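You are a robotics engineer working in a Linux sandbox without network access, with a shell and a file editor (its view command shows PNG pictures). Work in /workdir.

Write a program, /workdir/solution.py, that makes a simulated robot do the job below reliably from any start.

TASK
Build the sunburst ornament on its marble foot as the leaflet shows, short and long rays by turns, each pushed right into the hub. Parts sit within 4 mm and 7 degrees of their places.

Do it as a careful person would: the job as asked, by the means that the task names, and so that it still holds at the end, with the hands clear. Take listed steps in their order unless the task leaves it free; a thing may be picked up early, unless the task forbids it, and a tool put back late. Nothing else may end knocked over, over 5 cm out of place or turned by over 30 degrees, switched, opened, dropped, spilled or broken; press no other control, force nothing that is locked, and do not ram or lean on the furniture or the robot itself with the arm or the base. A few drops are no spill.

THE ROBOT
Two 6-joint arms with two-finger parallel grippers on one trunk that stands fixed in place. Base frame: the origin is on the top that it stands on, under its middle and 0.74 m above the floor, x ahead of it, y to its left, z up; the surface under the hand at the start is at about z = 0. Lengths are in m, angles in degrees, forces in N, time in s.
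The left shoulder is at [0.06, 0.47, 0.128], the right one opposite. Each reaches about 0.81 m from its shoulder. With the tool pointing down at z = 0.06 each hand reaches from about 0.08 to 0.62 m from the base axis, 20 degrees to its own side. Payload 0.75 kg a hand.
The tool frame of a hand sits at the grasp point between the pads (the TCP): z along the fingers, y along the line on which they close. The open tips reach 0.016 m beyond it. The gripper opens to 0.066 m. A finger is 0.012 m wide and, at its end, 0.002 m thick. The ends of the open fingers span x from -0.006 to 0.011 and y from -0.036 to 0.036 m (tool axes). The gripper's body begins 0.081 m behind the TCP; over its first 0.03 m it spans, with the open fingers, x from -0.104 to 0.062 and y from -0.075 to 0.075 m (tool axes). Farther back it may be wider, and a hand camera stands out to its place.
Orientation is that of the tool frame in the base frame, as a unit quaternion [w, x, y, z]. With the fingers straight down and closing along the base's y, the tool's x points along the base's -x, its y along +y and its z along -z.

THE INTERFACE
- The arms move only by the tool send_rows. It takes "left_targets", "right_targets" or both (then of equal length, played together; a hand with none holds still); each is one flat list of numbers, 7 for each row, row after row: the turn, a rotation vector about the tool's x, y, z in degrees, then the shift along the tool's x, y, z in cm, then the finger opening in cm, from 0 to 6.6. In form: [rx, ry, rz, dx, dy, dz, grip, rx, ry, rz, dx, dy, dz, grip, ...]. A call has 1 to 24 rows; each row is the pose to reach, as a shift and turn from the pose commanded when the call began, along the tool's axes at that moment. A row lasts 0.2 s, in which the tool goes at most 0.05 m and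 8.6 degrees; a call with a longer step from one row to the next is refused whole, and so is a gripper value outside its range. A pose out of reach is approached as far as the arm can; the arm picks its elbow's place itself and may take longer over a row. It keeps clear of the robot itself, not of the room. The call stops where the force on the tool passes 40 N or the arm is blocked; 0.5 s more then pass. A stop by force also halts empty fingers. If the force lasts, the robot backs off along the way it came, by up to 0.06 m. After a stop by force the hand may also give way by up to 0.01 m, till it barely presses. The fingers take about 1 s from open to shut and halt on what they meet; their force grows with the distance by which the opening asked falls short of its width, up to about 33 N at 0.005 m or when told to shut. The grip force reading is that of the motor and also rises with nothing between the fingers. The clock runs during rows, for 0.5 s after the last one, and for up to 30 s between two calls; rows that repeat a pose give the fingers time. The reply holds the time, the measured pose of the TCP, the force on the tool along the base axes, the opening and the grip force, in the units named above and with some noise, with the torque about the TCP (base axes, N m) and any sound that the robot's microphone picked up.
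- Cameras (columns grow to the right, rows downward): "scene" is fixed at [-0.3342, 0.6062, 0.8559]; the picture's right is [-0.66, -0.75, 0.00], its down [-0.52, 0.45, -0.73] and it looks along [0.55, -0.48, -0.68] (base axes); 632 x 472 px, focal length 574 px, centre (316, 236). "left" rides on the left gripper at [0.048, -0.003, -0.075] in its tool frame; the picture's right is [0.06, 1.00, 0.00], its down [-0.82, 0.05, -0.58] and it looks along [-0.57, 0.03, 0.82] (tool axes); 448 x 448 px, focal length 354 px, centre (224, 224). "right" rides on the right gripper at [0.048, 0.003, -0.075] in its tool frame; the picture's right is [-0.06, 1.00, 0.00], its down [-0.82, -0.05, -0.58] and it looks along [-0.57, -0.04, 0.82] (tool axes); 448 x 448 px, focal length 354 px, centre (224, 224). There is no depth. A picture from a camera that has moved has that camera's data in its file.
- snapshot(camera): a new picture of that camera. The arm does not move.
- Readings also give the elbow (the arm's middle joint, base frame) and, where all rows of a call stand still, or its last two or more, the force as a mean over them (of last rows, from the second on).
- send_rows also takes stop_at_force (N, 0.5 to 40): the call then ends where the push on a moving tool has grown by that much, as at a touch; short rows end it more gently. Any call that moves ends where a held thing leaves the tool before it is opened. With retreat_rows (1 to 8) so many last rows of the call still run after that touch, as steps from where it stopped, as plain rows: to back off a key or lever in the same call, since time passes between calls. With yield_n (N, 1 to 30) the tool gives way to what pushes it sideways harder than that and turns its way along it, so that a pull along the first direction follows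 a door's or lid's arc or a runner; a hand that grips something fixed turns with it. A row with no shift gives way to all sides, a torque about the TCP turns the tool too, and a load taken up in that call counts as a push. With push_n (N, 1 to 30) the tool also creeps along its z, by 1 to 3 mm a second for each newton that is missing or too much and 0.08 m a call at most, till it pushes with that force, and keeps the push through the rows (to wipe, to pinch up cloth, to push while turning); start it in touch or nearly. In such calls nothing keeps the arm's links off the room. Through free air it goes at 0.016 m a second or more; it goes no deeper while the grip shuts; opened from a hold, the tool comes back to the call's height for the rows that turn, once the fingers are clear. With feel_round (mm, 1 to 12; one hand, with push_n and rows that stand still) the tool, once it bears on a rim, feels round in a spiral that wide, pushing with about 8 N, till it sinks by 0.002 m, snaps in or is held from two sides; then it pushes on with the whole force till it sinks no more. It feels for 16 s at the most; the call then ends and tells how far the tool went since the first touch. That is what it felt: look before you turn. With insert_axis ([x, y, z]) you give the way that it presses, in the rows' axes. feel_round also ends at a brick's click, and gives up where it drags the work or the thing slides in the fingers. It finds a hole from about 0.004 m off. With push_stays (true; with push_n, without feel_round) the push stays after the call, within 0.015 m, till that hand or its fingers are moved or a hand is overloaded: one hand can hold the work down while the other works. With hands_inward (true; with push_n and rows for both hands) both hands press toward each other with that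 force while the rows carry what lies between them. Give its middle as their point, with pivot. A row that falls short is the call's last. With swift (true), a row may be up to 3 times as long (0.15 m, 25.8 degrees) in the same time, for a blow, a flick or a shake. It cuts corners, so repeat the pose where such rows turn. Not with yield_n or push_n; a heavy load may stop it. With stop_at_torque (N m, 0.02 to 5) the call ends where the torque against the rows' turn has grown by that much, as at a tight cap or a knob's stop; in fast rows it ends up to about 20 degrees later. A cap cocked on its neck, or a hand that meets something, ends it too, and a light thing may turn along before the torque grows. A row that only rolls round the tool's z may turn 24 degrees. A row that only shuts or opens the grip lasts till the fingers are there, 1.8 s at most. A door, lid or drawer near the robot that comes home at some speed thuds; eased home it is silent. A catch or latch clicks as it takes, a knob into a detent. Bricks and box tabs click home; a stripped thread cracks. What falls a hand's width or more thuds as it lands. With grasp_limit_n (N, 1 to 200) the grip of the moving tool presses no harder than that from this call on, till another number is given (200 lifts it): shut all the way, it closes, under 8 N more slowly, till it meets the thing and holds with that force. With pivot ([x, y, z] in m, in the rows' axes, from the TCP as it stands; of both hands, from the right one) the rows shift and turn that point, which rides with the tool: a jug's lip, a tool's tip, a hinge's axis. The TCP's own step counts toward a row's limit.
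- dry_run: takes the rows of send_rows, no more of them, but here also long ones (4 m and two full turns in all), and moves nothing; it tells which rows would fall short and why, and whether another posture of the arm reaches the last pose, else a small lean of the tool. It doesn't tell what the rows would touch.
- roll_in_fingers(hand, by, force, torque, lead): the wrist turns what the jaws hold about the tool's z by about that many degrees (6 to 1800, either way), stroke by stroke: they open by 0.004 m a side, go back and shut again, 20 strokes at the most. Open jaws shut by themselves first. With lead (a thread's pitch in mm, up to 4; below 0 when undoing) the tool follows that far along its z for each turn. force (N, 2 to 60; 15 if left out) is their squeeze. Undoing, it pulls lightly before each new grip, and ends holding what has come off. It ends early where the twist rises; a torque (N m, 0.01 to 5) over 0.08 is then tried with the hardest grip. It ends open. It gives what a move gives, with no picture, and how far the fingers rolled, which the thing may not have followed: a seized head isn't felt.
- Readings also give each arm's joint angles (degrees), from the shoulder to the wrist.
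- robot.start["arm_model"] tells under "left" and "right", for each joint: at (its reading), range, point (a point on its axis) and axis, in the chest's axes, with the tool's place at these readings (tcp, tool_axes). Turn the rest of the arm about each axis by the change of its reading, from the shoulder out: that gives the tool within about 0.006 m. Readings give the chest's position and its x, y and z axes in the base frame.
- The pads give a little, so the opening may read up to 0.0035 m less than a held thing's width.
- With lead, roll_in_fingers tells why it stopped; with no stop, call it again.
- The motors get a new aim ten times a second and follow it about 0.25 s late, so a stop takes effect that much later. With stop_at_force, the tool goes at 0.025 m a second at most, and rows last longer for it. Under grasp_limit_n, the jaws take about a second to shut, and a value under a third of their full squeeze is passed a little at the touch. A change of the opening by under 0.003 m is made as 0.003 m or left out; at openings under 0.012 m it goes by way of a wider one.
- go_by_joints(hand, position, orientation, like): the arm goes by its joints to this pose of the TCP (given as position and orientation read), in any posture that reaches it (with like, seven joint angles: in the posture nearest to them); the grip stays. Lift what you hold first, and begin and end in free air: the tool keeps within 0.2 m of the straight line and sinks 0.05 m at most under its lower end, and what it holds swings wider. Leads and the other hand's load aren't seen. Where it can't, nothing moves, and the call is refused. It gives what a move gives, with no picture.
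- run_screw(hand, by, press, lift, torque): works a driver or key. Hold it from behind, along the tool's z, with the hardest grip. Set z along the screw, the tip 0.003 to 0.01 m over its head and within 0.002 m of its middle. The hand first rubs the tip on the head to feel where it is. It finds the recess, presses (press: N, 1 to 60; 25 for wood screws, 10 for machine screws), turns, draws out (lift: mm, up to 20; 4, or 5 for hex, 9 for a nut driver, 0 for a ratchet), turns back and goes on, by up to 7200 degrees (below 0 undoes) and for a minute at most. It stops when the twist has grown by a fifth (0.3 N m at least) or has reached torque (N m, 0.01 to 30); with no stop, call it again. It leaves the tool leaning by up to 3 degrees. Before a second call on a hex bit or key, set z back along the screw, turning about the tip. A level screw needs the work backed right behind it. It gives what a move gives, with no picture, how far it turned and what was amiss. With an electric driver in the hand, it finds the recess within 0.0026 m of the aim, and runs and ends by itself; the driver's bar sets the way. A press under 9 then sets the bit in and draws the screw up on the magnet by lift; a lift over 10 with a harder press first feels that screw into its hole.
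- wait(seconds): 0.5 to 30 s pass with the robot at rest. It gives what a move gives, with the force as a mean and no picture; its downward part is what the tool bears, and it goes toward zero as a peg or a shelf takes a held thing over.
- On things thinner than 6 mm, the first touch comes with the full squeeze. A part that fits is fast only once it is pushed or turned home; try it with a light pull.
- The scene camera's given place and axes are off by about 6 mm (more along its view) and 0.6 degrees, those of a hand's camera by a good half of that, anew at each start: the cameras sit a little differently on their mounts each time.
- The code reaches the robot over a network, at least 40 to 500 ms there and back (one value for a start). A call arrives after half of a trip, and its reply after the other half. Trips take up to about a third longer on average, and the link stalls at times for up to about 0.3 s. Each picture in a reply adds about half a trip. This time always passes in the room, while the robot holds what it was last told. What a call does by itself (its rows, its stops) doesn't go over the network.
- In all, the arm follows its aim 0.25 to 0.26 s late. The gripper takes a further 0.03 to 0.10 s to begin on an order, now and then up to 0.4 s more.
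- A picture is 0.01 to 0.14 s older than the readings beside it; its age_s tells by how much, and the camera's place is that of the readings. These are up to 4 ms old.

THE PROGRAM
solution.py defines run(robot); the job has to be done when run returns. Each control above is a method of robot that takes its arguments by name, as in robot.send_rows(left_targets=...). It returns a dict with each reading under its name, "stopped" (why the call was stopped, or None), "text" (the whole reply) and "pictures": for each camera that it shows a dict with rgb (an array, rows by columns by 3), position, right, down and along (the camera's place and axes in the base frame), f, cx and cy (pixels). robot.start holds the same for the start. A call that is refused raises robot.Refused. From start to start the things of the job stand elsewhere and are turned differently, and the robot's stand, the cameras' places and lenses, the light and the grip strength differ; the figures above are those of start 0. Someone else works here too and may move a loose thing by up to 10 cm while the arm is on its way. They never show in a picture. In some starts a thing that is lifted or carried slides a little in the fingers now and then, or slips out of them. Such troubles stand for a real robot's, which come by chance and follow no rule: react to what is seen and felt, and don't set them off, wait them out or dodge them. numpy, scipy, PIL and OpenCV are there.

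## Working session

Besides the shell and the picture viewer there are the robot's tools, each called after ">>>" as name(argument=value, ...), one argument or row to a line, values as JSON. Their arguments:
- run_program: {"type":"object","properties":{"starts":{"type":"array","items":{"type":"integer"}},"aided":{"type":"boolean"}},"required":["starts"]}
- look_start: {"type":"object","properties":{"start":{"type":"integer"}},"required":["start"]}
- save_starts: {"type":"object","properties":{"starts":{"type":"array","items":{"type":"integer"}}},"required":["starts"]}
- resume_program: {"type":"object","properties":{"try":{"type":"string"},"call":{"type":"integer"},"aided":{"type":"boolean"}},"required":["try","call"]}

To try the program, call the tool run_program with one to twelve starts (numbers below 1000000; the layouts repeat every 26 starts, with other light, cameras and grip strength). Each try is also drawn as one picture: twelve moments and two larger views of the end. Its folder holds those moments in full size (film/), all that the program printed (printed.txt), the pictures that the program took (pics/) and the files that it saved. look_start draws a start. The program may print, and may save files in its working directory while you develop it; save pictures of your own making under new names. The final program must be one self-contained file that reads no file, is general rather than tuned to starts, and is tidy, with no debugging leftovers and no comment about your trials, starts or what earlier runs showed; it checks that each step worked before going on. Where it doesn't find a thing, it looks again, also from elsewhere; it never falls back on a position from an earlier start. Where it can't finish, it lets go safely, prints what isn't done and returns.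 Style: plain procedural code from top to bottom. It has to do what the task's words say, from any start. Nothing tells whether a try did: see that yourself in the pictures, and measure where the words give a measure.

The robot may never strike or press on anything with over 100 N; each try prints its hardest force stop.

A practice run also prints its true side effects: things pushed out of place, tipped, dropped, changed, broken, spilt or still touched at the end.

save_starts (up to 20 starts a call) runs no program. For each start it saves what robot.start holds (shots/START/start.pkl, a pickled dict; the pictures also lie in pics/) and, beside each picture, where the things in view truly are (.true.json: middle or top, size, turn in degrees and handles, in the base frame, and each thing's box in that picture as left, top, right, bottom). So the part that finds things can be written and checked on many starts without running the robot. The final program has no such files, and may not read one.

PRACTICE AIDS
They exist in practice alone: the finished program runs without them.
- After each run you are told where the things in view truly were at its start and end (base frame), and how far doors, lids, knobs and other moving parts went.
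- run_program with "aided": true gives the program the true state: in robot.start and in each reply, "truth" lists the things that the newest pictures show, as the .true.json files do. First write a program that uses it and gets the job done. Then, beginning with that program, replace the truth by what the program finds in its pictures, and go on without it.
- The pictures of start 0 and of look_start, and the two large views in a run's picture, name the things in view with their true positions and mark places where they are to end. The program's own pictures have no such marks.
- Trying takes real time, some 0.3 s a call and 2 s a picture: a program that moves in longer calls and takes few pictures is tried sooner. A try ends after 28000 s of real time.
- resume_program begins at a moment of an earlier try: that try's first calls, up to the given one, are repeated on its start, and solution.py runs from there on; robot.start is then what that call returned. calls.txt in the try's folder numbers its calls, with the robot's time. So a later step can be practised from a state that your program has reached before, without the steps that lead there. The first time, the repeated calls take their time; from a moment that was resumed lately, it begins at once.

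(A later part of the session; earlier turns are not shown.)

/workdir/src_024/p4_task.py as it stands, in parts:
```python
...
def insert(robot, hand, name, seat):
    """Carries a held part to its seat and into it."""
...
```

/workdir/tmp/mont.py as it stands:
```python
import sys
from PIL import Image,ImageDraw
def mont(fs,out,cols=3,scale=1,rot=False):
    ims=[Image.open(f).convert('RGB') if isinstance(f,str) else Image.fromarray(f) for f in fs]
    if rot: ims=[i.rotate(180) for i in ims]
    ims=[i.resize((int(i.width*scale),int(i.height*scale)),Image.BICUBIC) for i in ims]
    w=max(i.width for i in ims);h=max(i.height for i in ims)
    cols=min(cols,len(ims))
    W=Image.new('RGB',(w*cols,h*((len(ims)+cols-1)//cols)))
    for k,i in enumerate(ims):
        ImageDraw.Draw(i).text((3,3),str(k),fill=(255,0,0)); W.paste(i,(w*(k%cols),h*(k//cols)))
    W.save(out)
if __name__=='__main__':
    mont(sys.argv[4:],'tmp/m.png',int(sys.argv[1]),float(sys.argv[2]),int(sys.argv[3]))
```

>>> run_program(
  starts=[139,130,132,133,136,138,140,142,143,145,149],
)

```text
start 139: the program ran to its end; ended at 1006 s after 458 calls; force stops 0; side effects: none; picture: runs/044_start139/film.png
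truly, at the start (base frame, m): large bead middle [0.062, 0.174, 0.016], turned 18.0 degrees; small bead middle [0.15, 0.322, 0.011], turned 56.0 degrees; round hub middle [0.219, 0.193, 0.064], turned -95.0 degrees; short ray middle [0.195, -0.203, 0.049], turned -101.0 degrees; long ray middle [0.24, -0.236, 0.066], turned -101.0 degrees; short ray middle [0.187, -0.246, 0.049], turned -101.0 degrees; long ray middle [0.231, -0.277, 0.066], turned -101.0 degrees; short ray middle [0.178, -0.289, 0.049], turned -101.0 degrees; long ray middle [0.227, -0.322, 0.066], turned -101.0 degrees; short ray middle [0.17, -0.333, 0.049], turned -101.0 degrees; marble foot middle [0.14, 0.0, 0.053], turned -90.0 degrees; hub holder middle [0.219, 0.193, 0.019], turned -95.0 degrees; leaflet middle [0.441, 0.281, 0.133], turned -73.0 degrees; ray holder middle [0.208, -0.273, 0.014], turned -101.0 degrees
truly, at the end (base frame, m): large bead middle [0.14, -0.002, 0.048], turned 57.0 degrees; small bead middle [0.14, -0.001, 0.075], turned 94.0 degrees; round hub middle [0.14, 0.0, 0.126], turned -90.0 degrees; short ray middle [0.142, 0.058, 0.141], turned 173.0 degrees; long ray middle [0.14, 0.002, 0.203], turned -161.0 degrees; short ray middle [0.141, -0.025, 0.18], turned 138.0 degrees; long ray middle [0.14, 0.06, 0.174], turned -139.0 degrees; short ray middle [0.139, -0.057, 0.143], turned 44.0 degrees; long ray middle [0.14, -0.059, 0.176], turned -128.0 degrees; short ray middle [0.14, 0.027, 0.179], turned -107.0 degrees; leaflet middle [0.441, 0.281, 0.133], turned -73.0 degrees; ray holder middle [0.208, -0.273, 0.014], turned -101.0 degrees; hub holder middle [0.218, 0.193, 0.019], turned -95.0 degrees
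the large bead is not where it was
the left arm stopped: stopped in row 8 (left hand): the held thing left the tool; the commanded pose is now the measured one
The ornament is built.

start 130: the program ran to its end; ended at 1095 s after 475 calls; force stops 0; side effects: none; picture: runs/044_start130/film.png
truly, at the start (base frame, m): large bead middle [0.284, -0.04, 0.016], turned -83.0 degrees; small bead middle [-0.032, 0.208, 0.011], turned -84.0 degrees; round hub middle [0.067, 0.238, 0.064], turned -122.0 degrees; short ray middle [0.181, -0.237, 0.049], turned -61.0 degrees; long ray middle [0.237, -0.234, 0.066], turned -61.0 degrees; short ray middle [0.202, -0.276, 0.049], turned -61.0 degrees; long ray middle [0.256, -0.271, 0.066], turned -61.0 degrees; short ray middle [0.223, -0.315, 0.049], turned -61.0 degrees; long ray middle [0.281, -0.309, 0.066], turned -61.0 degrees; short ray middle [0.244, -0.353, 0.049], turned -61.0 degrees; leaflet middle [0.409, 0.375, 0.133], turned -92.0 degrees; ray holder middle [0.235, -0.283, 0.014], turned -61.0 degrees
truly, at the end (base frame, m): large bead middle [0.14, 0.0, 0.048], turned -66.0 degrees; small bead middle [0.14, -0.001, 0.075], turned -48.0 degrees; round hub middle [0.14, 0.0, 0.126], turned -90.0 degrees; short ray middle [0.141, 0.058, 0.141], turned -178.0 degrees; long ray middle [0.142, 0.06, 0.174], turned -150.0 degrees; short ray middle [0.14, -0.057, 0.143], turned 4.0 degrees; long ray middle [0.14, 0.003, 0.203], turned 149.0 degrees; short ray middle [0.141, 0.027, 0.179], turned -37.0 degrees; long ray middle [0.14, -0.058, 0.176], turned 91.0 degrees; short ray middle [0.14, -0.025, 0.18], turned -42.0 degrees; leaflet middle [0.409, 0.375, 0.133], turned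 -92.0 degrees; ray holder middle [0.235, -0.283, 0.014], turned -61.0 degrees; hub holder middle [0.068, 0.241, 0.019], turned -123.0 degrees
The ornament is built.

start 132: the program ran to its end; ended at 1081 s after 479 calls; force stops 0; side effects: none; picture: runs/044_start132/film.png
truly, at the start (base frame, m): large bead middle [0.294, 0.095, 0.016], turned -23.0 degrees; small bead middle [0.176, 0.337, 0.011], turned -27.0 degrees; round hub middle [0.075, 0.283, 0.064], turned -75.0 degrees; short ray middle [0.057, -0.098, 0.049], turned -87.0 degrees; long ray middle [0.109, -0.12, 0.066], turned -87.0 degrees; short ray middle [0.059, -0.142, 0.049], turned -87.0 degrees; long ray middle [0.11, -0.161, 0.066], turned -87.0 degrees; short ray middle [0.061, -0.186, 0.049], turned -87.0 degrees; long ray middle [0.116, -0.206, 0.066], turned -87.0 degrees; short ray middle [0.063, -0.23, 0.049], turned -87.0 degrees; marble foot middle [0.14, 0.1, 0.053], turned -90.0 degrees; ray holder middle [0.086, -0.163, 0.014], turned -87.0 degrees; hub holder middle [0.075, 0.283, 0.019], turned -75.0 degrees; leaflet middle [0.36, 0.493, 0.133], turned -79.0 degrees
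truly, at the end (base frame, m): large bead middle [0.139, 0.1, 0.048], turned 85.0 degrees; small bead middle [0.14, 0.099, 0.075], turned 54.0 degrees; round hub middle [0.14, 0.1, 0.126], turned 90.0 degrees; short ray middle [0.139, 0.127, 0.179], turned -73.0 degrees; long ray middle [0.142, 0.161, 0.174], turned -114.0 degrees; short ray middle [0.14, 0.158, 0.141], turned -138.0 degrees; long ray middle [0.14, 0.103, 0.203], turned -91.0 degrees; short ray middle [0.139, 0.043, 0.143], turned -6.0 degrees; long ray middle [0.14, 0.042, 0.176], turned -67.0 degrees; short ray middle [0.14, 0.075, 0.18], turned -73.0 degrees; leaflet middle [0.36, 0.493, 0.133], turned -79.0 degrees; hub holder middle [0.074, 0.282, 0.019], turned -71.0 degrees
the small bead is not where it was
The ornament is built.

start 133: the program ran to its end; ended at 1102 s after 453 calls; force stops 0; side effects: none; picture: runs/044_start133/film.png
truly, at the start (base frame, m): large bead middle [0.181, 0.095, 0.016], turned -105.0 degrees; small bead middle [0.055, 0.144, 0.011], turned 156.0 degrees; round hub middle [0.173, 0.21, 0.064], turned -106.0 degrees; short ray middle [0.135, -0.179, 0.049], turned -110.0 degrees; long ray middle [0.174, -0.219, 0.066], turned -110.0 degrees; short ray middle [0.12, -0.221, 0.049], turned -110.0 degrees; long ray middle [0.159, -0.258, 0.066], turned -110.0 degrees; short ray middle [0.105, -0.262, 0.049], turned -110.0 degrees; long ray middle [0.148, -0.302, 0.066], turned -110.0 degrees; short ray middle [0.09, -0.304, 0.049], turned -110.0 degrees; leaflet middle [0.397, 0.284, 0.133], turned -81.0 degrees; ray holder middle [0.137, -0.25, 0.014], turned -110.0 degrees; hub holder middle [0.173, 0.21, 0.019], turned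 -106.0 degrees
truly, at the end (base frame, m): large bead middle [0.14, -0.049, 0.048], turned -175.0 degrees; small bead middle [0.141, -0.05, 0.075], turned -158.0 degrees; round hub middle [0.14, -0.049, 0.126], turned -90.0 degrees; short ray middle [0.139, -0.022, 0.179], turned -167.0 degrees; long ray middle [0.138, 0.011, 0.174], turned -146.0 degrees; short ray middle [0.14, 0.009, 0.141], turned 176.0 degrees; long ray middle [0.141, -0.046, 0.203], turned -156.0 degrees; short ray middle [0.14, -0.106, 0.143], turned -15.0 degrees; long ray middle [0.14, -0.108, 0.176], turned -147.0 degrees; short ray middle [0.14, -0.074, 0.18], turned -138.0 degrees; leaflet middle [0.397, 0.284, 0.133], turned -81.0 degrees; ray holder middle [0.141, -0.246, 0.014], turned -113.0 degrees; hub holder middle [0.173, 0.209, 0.019], turned -106.0 degrees
The ornament is built.

start 136: the program ran to its end; ended at 998 s after 409 calls; force stops 0; side effects: none; picture: runs/044_start136/film.png
truly, at the start (base frame, m): large bead middle [0.224, 0.017, 0.016], turned -94.0 degrees; small bead middle [0.134, 0.111, 0.011], turned 41.0 degrees; round hub middle [0.192, 0.286, 0.064], turned -101.0 degrees; short ray middle [0.227, -0.215, 0.049], turned -112.0 degrees; long ray middle [0.265, -0.256, 0.066], turned -112.0 degrees; short ray middle [0.211, -0.256, 0.049], turned -112.0 degrees; long ray middle [0.249, -0.295, 0.066], turned -112.0 degrees; long ray middle [0.236, -0.338, 0.066], turned -112.0 degrees; short ray middle [0.178, -0.337, 0.049], turned -112.0 degrees; marble foot middle [0.14, 0.0, 0.053], turned -90.0 degrees; leaflet middle [0.433, 0.275, 0.133], turned -84.0 degrees; ray holder middle [0.226, -0.286, 0.014], turned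 -112.0 degrees; hub holder middle [0.192, 0.286, 0.019], turned -101.0 degrees
truly, at the end (base frame, m): large bead middle [0.14, 0.0, 0.048], turned -80.0 degrees; small bead middle [0.14, 0.0, 0.075], turned 54.0 degrees; round hub middle [0.14, 0.0, 0.126], turned -90.0 degrees; short ray middle [0.141, -0.025, 0.18], turned 126.0 degrees; long ray middle [0.141, 0.06, 0.175], turned -177.0 degrees; short ray middle [0.14, 0.027, 0.179], turned 115.0 degrees; long ray middle [0.142, 0.0, 0.203], turned 103.0 degrees; short ray middle [0.14, 0.058, 0.142], turned 159.0 degrees; long ray middle [0.142, -0.059, 0.176], turned 113.0 degrees; short ray middle [0.141, -0.057, 0.143], turned 176.0 degrees; leaflet middle [0.433, 0.275, 0.133], turned -84.0 degrees; ray holder middle [0.226, -0.286, 0.014], turned -112.0 degrees; hub holder middle [0.191, 0.286, 0.019], turned -101.0 degrees
The ornament is built.

start 138: the program ran to its end; ended at 1038 s after 440 calls; force stops 0; side effects: none; picture: runs/044_start138/film.png
truly, at the start (base frame, m): large bead middle [0.011, 0.296, 0.016], turned -28.0 degrees; small bead middle [0.029, 0.169, 0.011], turned 43.0 degrees; round hub middle [0.185, 0.269, 0.064], turned -75.0 degrees; short ray middle [0.042, -0.136, 0.049], turned -125.0 degrees; long ray middle [0.07, -0.185, 0.066], turned -125.0 degrees; short ray middle [0.017, -0.173, 0.049], turned -125.0 degrees; long ray middle [0.045, -0.219, 0.066], turned -125.0 degrees; short ray middle [-0.008, -0.209, 0.049], turned -125.0 degrees; long ray middle [0.023, -0.258, 0.066], turned -125.0 degrees; short ray middle [-0.033, -0.245, 0.049], turned -125.0 degrees; leaflet middle [0.411, 0.2, 0.133], turned -89.0 degrees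; marble foot middle [0.14, 0.0, 0.053], turned -90.0 degrees; hub holder middle [0.185, 0.269, 0.019], turned -75.0 degrees; ray holder middle [0.025, -0.206, 0.014], turned -125.0 degrees
truly, at the end (base frame, m): large bead middle [0.14, -0.001, 0.048], turned 42.0 degrees; small bead middle [0.14, 0.0, 0.075], turned 82.0 degrees; round hub middle [0.14, 0.001, 0.126], turned 90.0 degrees; short ray middle [0.14, -0.025, 0.18], turned -165.0 degrees; long ray middle [0.141, 0.002, 0.203], turned -138.0 degrees; short ray middle [0.141, 0.058, 0.141], turned 41.0 degrees; long ray middle [0.139, 0.061, 0.174], turned 172.0 degrees; short ray middle [0.141, -0.057, 0.143], turned 15.0 degrees; long ray middle [0.142, -0.058, 0.176], turned -170.0 degrees; short ray middle [0.141, 0.027, 0.179], turned -76.0 degrees; leaflet middle [0.411, 0.2, 0.133], turned -89.0 degrees; hub holder middle [0.185, 0.269, 0.019], turned -75.0 degrees
The ornament is built.

start 140: the program ran to its end; ended at 995 s after 428 calls; force stops 0; side effects: none; picture: runs/044_start140/film.png
truly, at the start (base frame, m): large bead middle [0.232, 0.004, 0.016], turned -49.0 degrees; small bead middle [0.306, 0.085, 0.011], turned -100.0 degrees; round hub middle [0.212, 0.267, 0.064], turned -101.0 degrees; short ray middle [0.227, -0.117, 0.049], turned -129.0 degrees; long ray middle [0.251, -0.167, 0.066], turned -129.0 degrees; short ray middle [0.2, -0.151, 0.049], turned -129.0 degrees; long ray middle [0.224, -0.199, 0.066], turned -129.0 degrees; short ray middle [0.172, -0.185, 0.049], turned -129.0 degrees; long ray middle [0.199, -0.237, 0.066], turned -129.0 degrees; short ray middle [0.144, -0.219, 0.049], turned -129.0 degrees; marble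 foot middle [0.14, 0.1, 0.053], turned -90.0 degrees; ray holder middle [0.206, -0.184, 0.014], turned -129.0 degrees; hub holder middle [0.212, 0.267, 0.019], turned -101.0 degrees; leaflet middle [0.466, 0.413, 0.133], turned -76.0 degrees
truly, at the end (base frame, m): large bead middle [0.14, 0.1, 0.048], turned -30.0 degrees; small bead middle [0.141, 0.1, 0.075], turned -137.0 degrees; round hub middle [0.14, 0.101, 0.126], turned -90.0 degrees; short ray middle [0.14, 0.076, 0.18], turned 178.0 degrees; long ray middle [0.139, 0.042, 0.176], turned 169.0 degrees; short ray middle [0.14, 0.127, 0.179], turned 167.0 degrees; long ray middle [0.142, 0.161, 0.174], turned -172.0 degrees; short ray middle [0.14, 0.159, 0.141], turned 166.0 degrees; long ray middle [0.141, 0.103, 0.203], turned -177.0 degrees; short ray middle [0.14, 0.043, 0.143], turned -15.0 degrees; leaflet middle [0.466, 0.413, 0.133], turned -76.0 degrees; hub holder middle [0.212, 0.267, 0.019], turned -101.0 degrees; ray holder middle [0.206, -0.184, 0.014], turned -129.0 degrees
The ornament is built.

start 142: the program ran to its end; ended at 1079 s after 437 calls; force stops 0; side effects: none; picture: runs/044_start142/film.png
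truly, at the start (base frame, m): large bead middle [0.058, 0.274, 0.016], turned -90.0 degrees; small bead middle [0.227, 0.104, 0.011], turned 144.0 degrees; round hub middle [0.221, 0.266, 0.064], turned -85.0 degrees; short ray middle [0.186, -0.16, 0.049], turned -71.0 degrees; long ray middle [0.242, -0.166, 0.066], turned -71.0 degrees; short ray middle [0.201, -0.202, 0.049], turned -71.0 degrees; long ray middle [0.255, -0.206, 0.066], turned -71.0 degrees; short ray middle [0.215, -0.243, 0.049], turned -71.0 degrees; long ray middle [0.274, -0.247, 0.066], turned -71.0 degrees; short ray middle [0.229, -0.285, 0.049], turned -71.0 degrees; ray holder middle [0.232, -0.214, 0.014], turned -71.0 degrees; leaflet middle [0.431, 0.32, 0.133], turned -75.0 degrees; hub holder middle [0.221, 0.266, 0.019], turned -85.0 degrees; marble foot middle [0.14, 0.0, 0.053], turned -90.0 degrees
truly, at the end (base frame, m): large bead middle [0.14, -0.001, 0.048], turned -55.0 degrees; small bead middle [0.14, 0.0, 0.075], turned 170.0 degrees; round hub middle [0.14, 0.001, 0.126], turned -90.0 degrees; short ray middle [0.141, 0.059, 0.141], turned -168.0 degrees; long ray middle [0.141, 0.061, 0.175], turned -88.0 degrees; short ray middle [0.139, -0.056, 0.143], turned 44.0 degrees; long ray middle [0.14, 0.003, 0.203], turned -95.0 degrees; short ray middle [0.14, 0.027, 0.179], turned -28.0 degrees; long ray middle [0.14, -0.058, 0.176], turned -113.0 degrees; short ray middle [0.141, -0.024, 0.18], turned -48.0 degrees; leaflet middle [0.431, 0.32, 0.133], turned -75.0 degrees; hub holder middle [0.22, 0.266, 0.019], turned -85.0 degrees; ray holder middle [0.232, -0.214, 0.014], turned -71.0 degrees
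The ornament is built.

start 143: the program ran to its end; ended at 1186 s after 469 calls; force stops 0; side effects: none; picture: runs/044_start143/film.png
truly, at the start (base frame, m): large bead middle [-0.004, 0.216, 0.016], turned -104.0 degrees; small bead middle [0.227, -0.022, 0.011], turned 91.0 degrees; round hub middle [0.184, 0.25, 0.064], turned -78.0 degrees; short ray middle [0.061, -0.16, 0.049], turned -61.0 degrees; long ray middle [0.117, -0.157, 0.066], turned -61.0 degrees; short ray middle [0.082, -0.199, 0.049], turned -61.0 degrees; long ray middle [0.136, -0.194, 0.066], turned -61.0 degrees; short ray middle [0.103, -0.237, 0.049], turned -61.0 degrees; long ray middle [0.161, -0.231, 0.066], turned -61.0 degrees; short ray middle [0.125, -0.276, 0.049], turned -61.0 degrees; leaflet middle [0.442, 0.244, 0.133], turned -73.0 degrees; marble foot middle [0.14, 0.0, 0.053], turned -90.0 degrees; hub holder middle [0.184, 0.25, 0.019], turned -78.0 degrees; ray holder middle [0.115, -0.206, 0.014], turned -61.0 degrees
truly, at the end (base frame, m): large bead middle [0.14, 0.0, 0.048], turned -66.0 degrees; small bead middle [0.14, 0.001, 0.075], turned 110.0 degrees; round hub middle [0.14, 0.0, 0.126], turned -90.0 degrees; short ray middle [0.138, -0.058, 0.142], turned 1.0 degrees; long ray middle [0.139, -0.001, 0.203], turned -86.0 degrees; short ray middle [0.139, 0.057, 0.143], turned 178.0 degrees; long ray middle [0.139, 0.059, 0.176], turned -103.0 degrees; short ray middle [0.139, 0.026, 0.18], turned -42.0 degrees; long ray middle [0.14, -0.06, 0.175], turned -31.0 degrees; short ray middle [0.14, -0.026, 0.179], turned -61.0 degrees; leaflet middle [0.442, 0.244, 0.133], turned -73.0 degrees; hub holder middle [0.184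, 0.25, 0.019], turned -78.0 degrees; ray holder middle [0.11, -0.208, 0.014], turned -63.0 degrees
the short ray can't be lined up
The ornament is built.

start 145: the program ran to its end; ended at 938 s after 423 calls; force stops 0; side effects: none; picture: runs/044_start145/film.png
truly, at the start (base frame, m): large bead middle [0.277, -0.061, 0.016], turned -46.0 degrees; small bead middle [0.276, 0.069, 0.011], turned -168.0 degrees; round hub middle [0.18, 0.208, 0.064], turned -69.0 degrees; short ray middle [0.259, -0.246, 0.049], turned -129.0 degrees; long ray middle [0.283, -0.297, 0.066], turned -129.0 degrees; short ray middle [0.231, -0.28, 0.049], turned -129.0 degrees; long ray middle [0.256, -0.328, 0.066], turned -129.0 degrees; short ray middle [0.203, -0.314, 0.049], turned -129.0 degrees; long ray middle [0.231, -0.366, 0.066], turned -129.0 degrees; short ray middle [0.176, -0.348, 0.049], turned -129.0 degrees; ray holder middle [0.237, -0.313, 0.014], turned -129.0 degrees; leaflet middle [0.452, 0.222, 0.133], turned -77.0 degrees; hub holder middle [0.18, 0.208, 0.019], turned -69.0 degrees
truly, at the end (base frame, m): large bead middle [0.14, -0.049, 0.048], turned -17.0 degrees; small bead middle [0.141, -0.05, 0.075], turned -127.0 degrees; round hub middle [0.14, -0.05, 0.126], turned -90.0 degrees; short ray middle [0.14, -0.075, 0.18], turned 126.0 degrees; long ray middle [0.138, -0.051, 0.203], turned 109.0 degrees; short ray middle [0.139, -0.023, 0.179], turned 73.0 degrees; long ray middle [0.139, 0.011, 0.174], turned -149.0 degrees; short ray middle [0.139, 0.008, 0.141], turned 177.0 degrees; long ray middle [0.14, -0.108, 0.176], turned -147.0 degrees; short ray middle [0.139, -0.107, 0.143], turned -46.0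 degrees; ray holder middle [0.237, -0.313, 0.014], turned -129.0 degrees; leaflet middle [0.452, 0.222, 0.133], turned -77.0 degrees; hub holder middle [0.18, 0.207, 0.019], turned -69.0 degrees
The ornament is built.

start 149: the program ran to its end; ended at 1006 s after 454 calls; force stops 0; side effects: none; picture: runs/044_start149/film.png
truly, at the start (base frame, m): large bead middle [0.022, 0.291, 0.016], turned 86.0 degrees; small bead middle [0.167, 0.308, 0.011], turned -123.0 degrees; round hub middle [0.14, 0.153, 0.064], turned -50.0 degrees; short ray middle [-0.016, -0.114, 0.049], turned -95.0 degrees; long ray middle [0.032, -0.142, 0.066], turned -95.0 degrees; short ray middle [-0.02, -0.157, 0.049], turned -95.0 degrees; long ray middle [0.028, -0.183, 0.066], turned -95.0 degrees; short ray middle [-0.023, -0.201, 0.049], turned -95.0 degrees; long ray middle [0.029, -0.228, 0.066], turned -95.0 degrees; short ray middle [-0.027, -0.245, 0.049], turned -95.0 degrees; leaflet middle [0.379, 0.211, 0.133], turned -80.0 degrees; marble foot middle [0.14, 0.0, 0.053], turned -90.0 degrees; hub holder middle [0.14, 0.153, 0.019], turned -50.0 degrees; ray holder middle [0.004, -0.182, 0.014], turned -95.0 degrees
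truly, at the end (base frame, m): large bead middle [0.14, -0.001, 0.048], turned 138.0 degrees; small bead middle [0.14, 0.0, 0.075], turned -23.0 degrees; round hub middle [0.14, 0.001, 0.126], turned -90.0 degrees; short ray middle [0.141, 0.027, 0.179], turned -121.0 degrees; long ray middle [0.139, 0.003, 0.203], turned -144.0 degrees; short ray middle [0.14, 0.059, 0.141], turned -138.0 degrees; long ray middle [0.14, 0.061, 0.174], turned -171.0 degrees; short ray middle [0.14, -0.057, 0.143], turned 45.0 degrees; long ray middle [0.141, -0.058, 0.176], turned -169.0 degrees; short ray middle [0.141, -0.025, 0.18], turned -107.0 degrees; leaflet middle [0.379, 0.211, 0.133], turned -80.0 degrees; hub holder middle [0.14, 0.151, 0.019], turned -50.0 degrees
The ornament is built.
```

```bash
cd /workdir; cat > tmp/meas44.py <<'E'
import numpy as np
R={139:(0,(140,0,126),"142 58 141 141 -25 180 139 -57 143 140 27 179","140 2 203 140 60 174 140 -59 176","140 -2 48 140 -1 75"),
130:(0,(140,0,126),"141 58 141 140 -57 143 141 27 179 140 -25 180","142 60 174 140 3 203 140 -58 176","140 0 48 140 -1 75"),
132:(100,(140,100,126),"139 127 179 140 158 141 139 43 143 140 75 180","142 161 174 140 103 203 140 42 176","139 100 48 140 99 75"),
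133:(-50,(140,-49,126),"139 -22 179 140 9 141 140 -106 143 140 -74 180","138 11 174 141 -46 203 140 -108 176","140 -49 48 141 -50 75"),
136:(0,(140,0,126),"141 -25 180 140 27 179 140 58 142 141 -57 143","141 60 175 142 0 203 142 -59 176","140 0 48 140 0 75"),
138:(0,(140,1,126),"140 -25 180 141 58 141 141 -57 143 141 27 179","141 2 203 139 61 174 142 -58 176","140 -1 48 140 0 75"),
140:(100,(140,101,126),"140 76 180 140 127 179 140 159 141 140 43 143","139 42 176 142 161 174 141 103 203","140 100 48 141 100 75"),
142:(0,(140,1,126),"141 59 141 139 -56 143 140 27 179 141 -24 180","141 61 175 140 3 203 140 -58 176","140 -1 48 140 0 75"),
143:(0,(140,0,126),"138 -58 142 139 57 143 139 26 180 140 -26 179","139 -1 203 139 59 176 140 -60 175","140 0 48 140 1 75"),
145:(-50,(140,-50,126),"140 -75 180 139 -23 179 139 8 141 139 -107 143","138 -51 203 139 11 174 140 -108 176","140 -49 48 141 -50 75"),
149:(0,(140,1,126),"141 27 179 140 59 141 140 -57 143 141 -25 180","139 3 203 140 61 174 141 -58 176","140 -1 48 140 0 75")}
for s,(fy,h,sh,lo,be) in R.items():
    P=np.array((sh+' '+lo).split(),float).reshape(-1,3); r=np.array([60]*4+[77.5]*3)
    c=np.array([140,fy,125.0]); hc=np.array(h)-[0,0,1.0]
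    d=P-hc; a=np.degrees(np.arctan2(d[:,1],d[:,2])); k=np.round(a/24)
    nom=lambda roll: np.column_stack([0*r,r*np.sin(np.radians(24*k+roll)),r*np.cos(np.radians(24*k+roll))])
    roll=np.mean((a-24*k)[k!=0])
    print(s,sorted(k[:4].astype(int).tolist()),sorted(k[4:].astype(int).tolist()),f'foot frame {np.linalg.norm(P-c-nom(0),axis=1).max():.1f}  hub pos {np.linalg.norm(d-nom(0),axis=1).max():.1f}  hub frame {np.linalg.norm(d-nom(roll),axis=1).max():.1f} roll {roll:.1f} radial {np.abs(np.hypot(d[:,1],d[:,2])-r).max():.1f}')
E
python3 tmp/meas44.py
```

```text
139 [-3, -1, 1, 3] [-2, 0, 2] foot frame 3.7  hub pos 3.7  hub frame 2.9 roll 1.0 radial 0.5
130 [-3, -1, 1, 3] [-2, 0, 2] foot frame 4.2  hub pos 4.2  hub frame 3.1 roll 1.1 radial 0.6
132 [-3, -1, 1, 3] [-2, 0, 2] foot frame 4.9  hub pos 4.9  hub frame 3.6 roll 1.1 radial 0.7
133 [-3, -1, 1, 3] [-2, 0, 2] foot frame 4.9  hub pos 4.2  hub frame 3.1 roll 1.0 radial 0.6
136 [-3, -1, 1, 3] [-2, 0, 2] foot frame 3.2  hub pos 3.2  hub frame 3.3 roll 0.7 radial 0.6
138 [-3, -1, 1, 3] [-2, 0, 2] foot frame 4.6  hub pos 3.9  hub frame 3.1 roll 0.6 radial 0.8
140 [-3, -1, 1, 3] [-2, 0, 2] foot frame 4.9  hub pos 4.2  hub frame 3.3 roll 0.8 radial 0.7
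142 [-3, -1, 1, 3] [-2, 0, 2] foot frame 4.0  hub pos 3.2  hub frame 2.6 roll 0.7 radial 0.6
143 [-3, -1, 1, 3] [-2, 0, 2] foot frame 3.0  hub pos 3.0  hub frame 2.5 roll -0.4 radial 0.8
145 [-3, -1, 1, 3] [-2, 0, 2] foot frame 4.6  hub pos 4.6  hub frame 3.3 roll 1.1 radial 0.7
149 [-3, -1, 1, 3] [-2, 0, 2] foot frame 4.4  hub pos 3.7  hub frame 2.9 roll 0.6 radial 0.8
```

View /workdir/runs/044_start139/film.png

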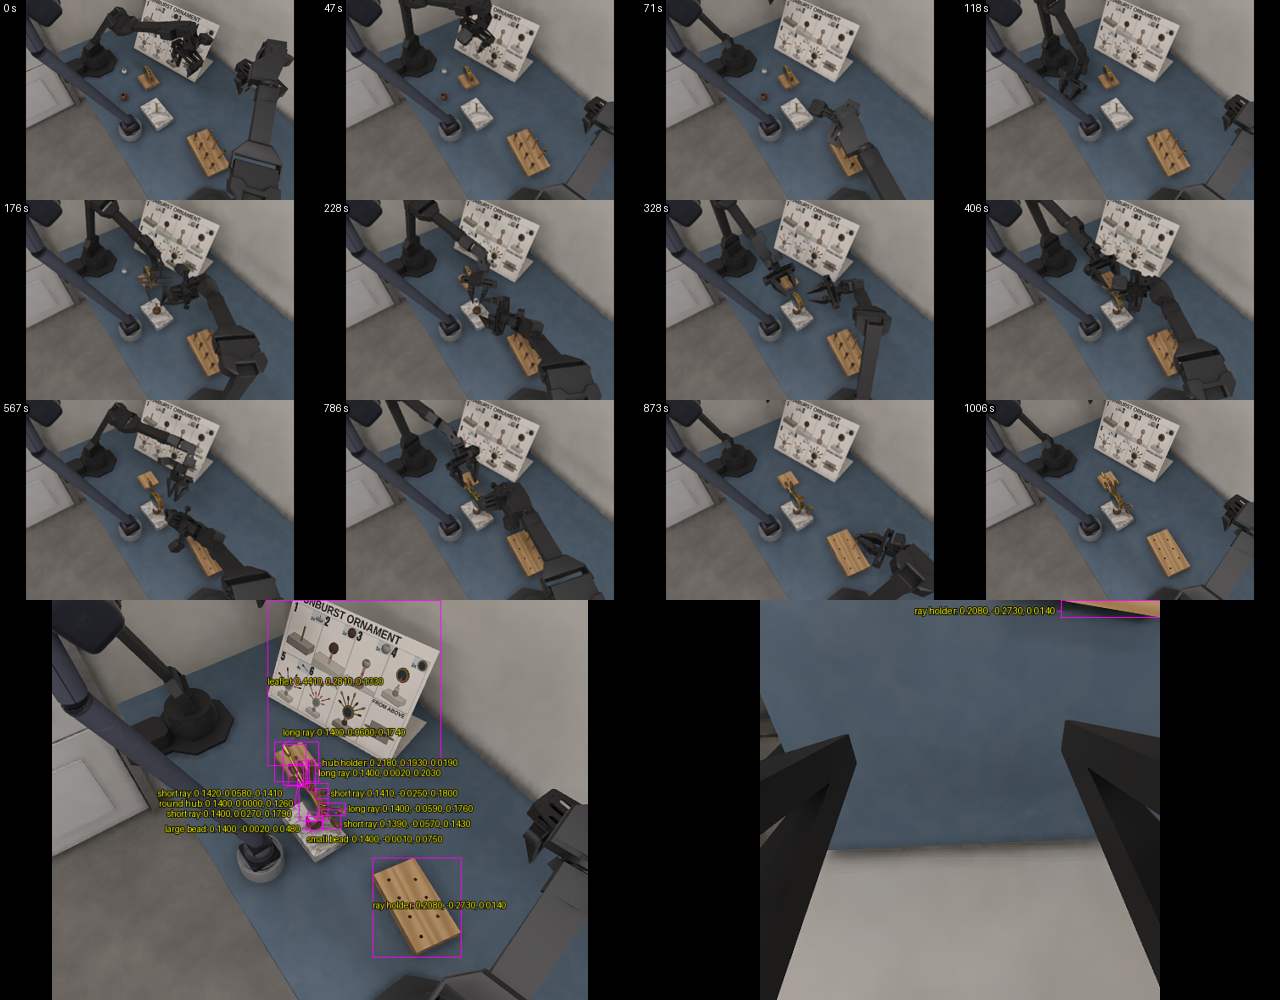

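```bash
cd /workdir; cmp solution.py runs/044_start139/solution.py && echo same file; grep -n go_by_joints runs/044_start139/calls.txt; for s in 139 132 143; do echo "$s: $(cat runs/044_start$s/printed.txt | tr '\n' '|')"; done; grep -nE "#" solution.py | grep -viE "^[0-9]+:# -----" | cut -c1-170; python3 - <<'E'
import glob,os,re,sys
sys.path.insert(0,'tmp')
from mont import mont
calls=[l.split() for l in open('runs/044_start139/calls.txt') if l[0].isdigit()]
stop=[int(c[0]) for c in calls if c[-1]=='go_by_joints'][-1]
snaps=[int(c[0]) for c in calls if c[-1]=='snapshot']
fs=sorted(glob.glob('runs/044_start139/pics/*.png'),key=lambda f:int(os.path.basename(f).split('_')[0]))
fs=[f for f in fs if 'scene' not in f][-len(snaps):]
k=sum(s<stop for s in snaps); print(stop,snaps[k-3:k+5]); mont(fs[k-3:k+5],'tmp/m.png',4,0.7)
E
```

```text
same file
1:1 0.8 s go_by_joints
3:3 6.7 s go_by_joints
370:370 824.2 s go_by_joints
139: the large bead is not where it was|the left arm stopped: stopped in row 8 (left hand): the held thing left the tool; the commanded pose is now the measured one|The ornament is built.|
132: the small bead is not where it was|The ornament is built.|
143: the short ray can't be lined up|The ornament is built.|
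96:# The robot stops its first joint short of its own base; the wrist is kept bent one way.
225:BEADS = {"large bead": (19.2 * MM, 15.9 * MM), "small bead": (14 * MM, 10.6 * MM)}  # radius, half height
308:# The leaflet's steps, in order. Sockets count from the hub's top.
352:PAD_X = 3 * MM  # the fingers' middle lies this far along the tool's x
354:FINGER_LEVELS = np.array([[17, 4.8, 1.5], [-48, 29, 21], [-72, 21, 22]]) * MM  # z, half width, thickness
360:LINKS = [(1, (0, 0, 0), (0, 0, 0.3), 0.04), (2, (0, 0, 0), (0.3, 0, 0), 0.04),  # joint, from, to, radius
408:# Every frame has a pose in its parent's axes (the bench, a hand or another thing) and six rows
409:# in one shared covariance. The rows of a hand are the errors of its six joint readings.
418:lost = set()  # things that are not where they were last seen
419:upset = set()  # beads that may have tipped over, and the hub if it may have swung far in the fingers
420:origins = {}  # where holders stood before they were dragged
741:    # Of a thin ray the picture tells only the plane that it lies in, and the line of sight to one end.
826:        if name == "hub" and parents[name] in HANDS:  # only its sockets show a swing, and they are all alike
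882:LOOKS = {  # how well each tint suits each group of a thing's marks
893:TOPS = {"foot": FOOT_BOX[1], **{name: box[1] for name, box in BLOCKS.items()}}  # half sizes and height
1022:    if kind in RAY_LENGTH:  # from afar, its shadow has clearer edges than a lying ray
1037:    if name in BLOCKS and borne_by(name):  # only its parts tell which way round a holder stands
1132:MAY_STAND = {"leaflet": solid(corners([0.29, -0.1, 0], [0.7, 0.8, 0.28])),  # kept clear till these are found
1293:# An arm's goal is the posture that it should read; its aim is what it is told, so that it gets there
1294:# against friction and weight.
1296:TRAIL = np.array([[-0.14, -3.85, -0.88, -0.2, -0.2, -0.17],  # of falling angles; the shoulder's per metre of reach
1297:                  [0.14, -0.3, 0, 0.2, 0.2, 0.17]]) * DEG  # of rising angles
1298:clock = SimpleNamespace(now=0.0, limit=np.inf)  # in the robot's seconds; the job is given up at the limit
1618:PASSING_COST = 3.5  # of passing a part to the other hand
1619:AWKWARD = 9  # a grip that costs more is worth some trouble to avoid
1785:    # A part that has slid down between the fingers may still be in its slot.
370 [360, 364, 367, 379, 383, 387, 390, 397]
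```

View /workdir/tmp/m.png

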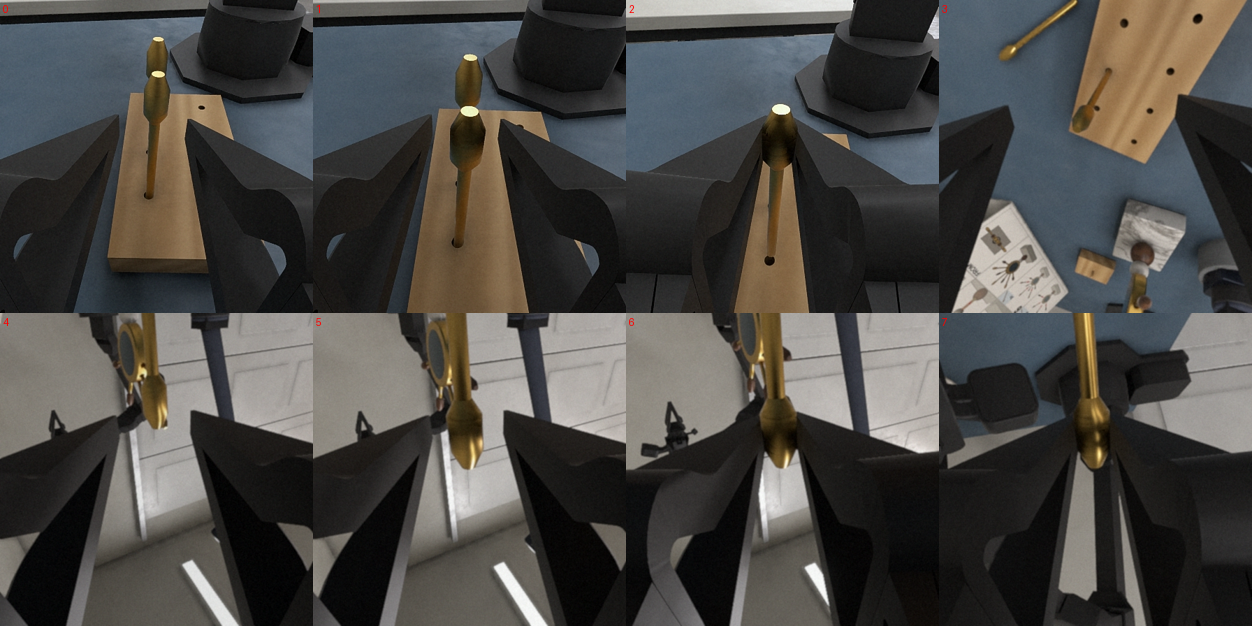

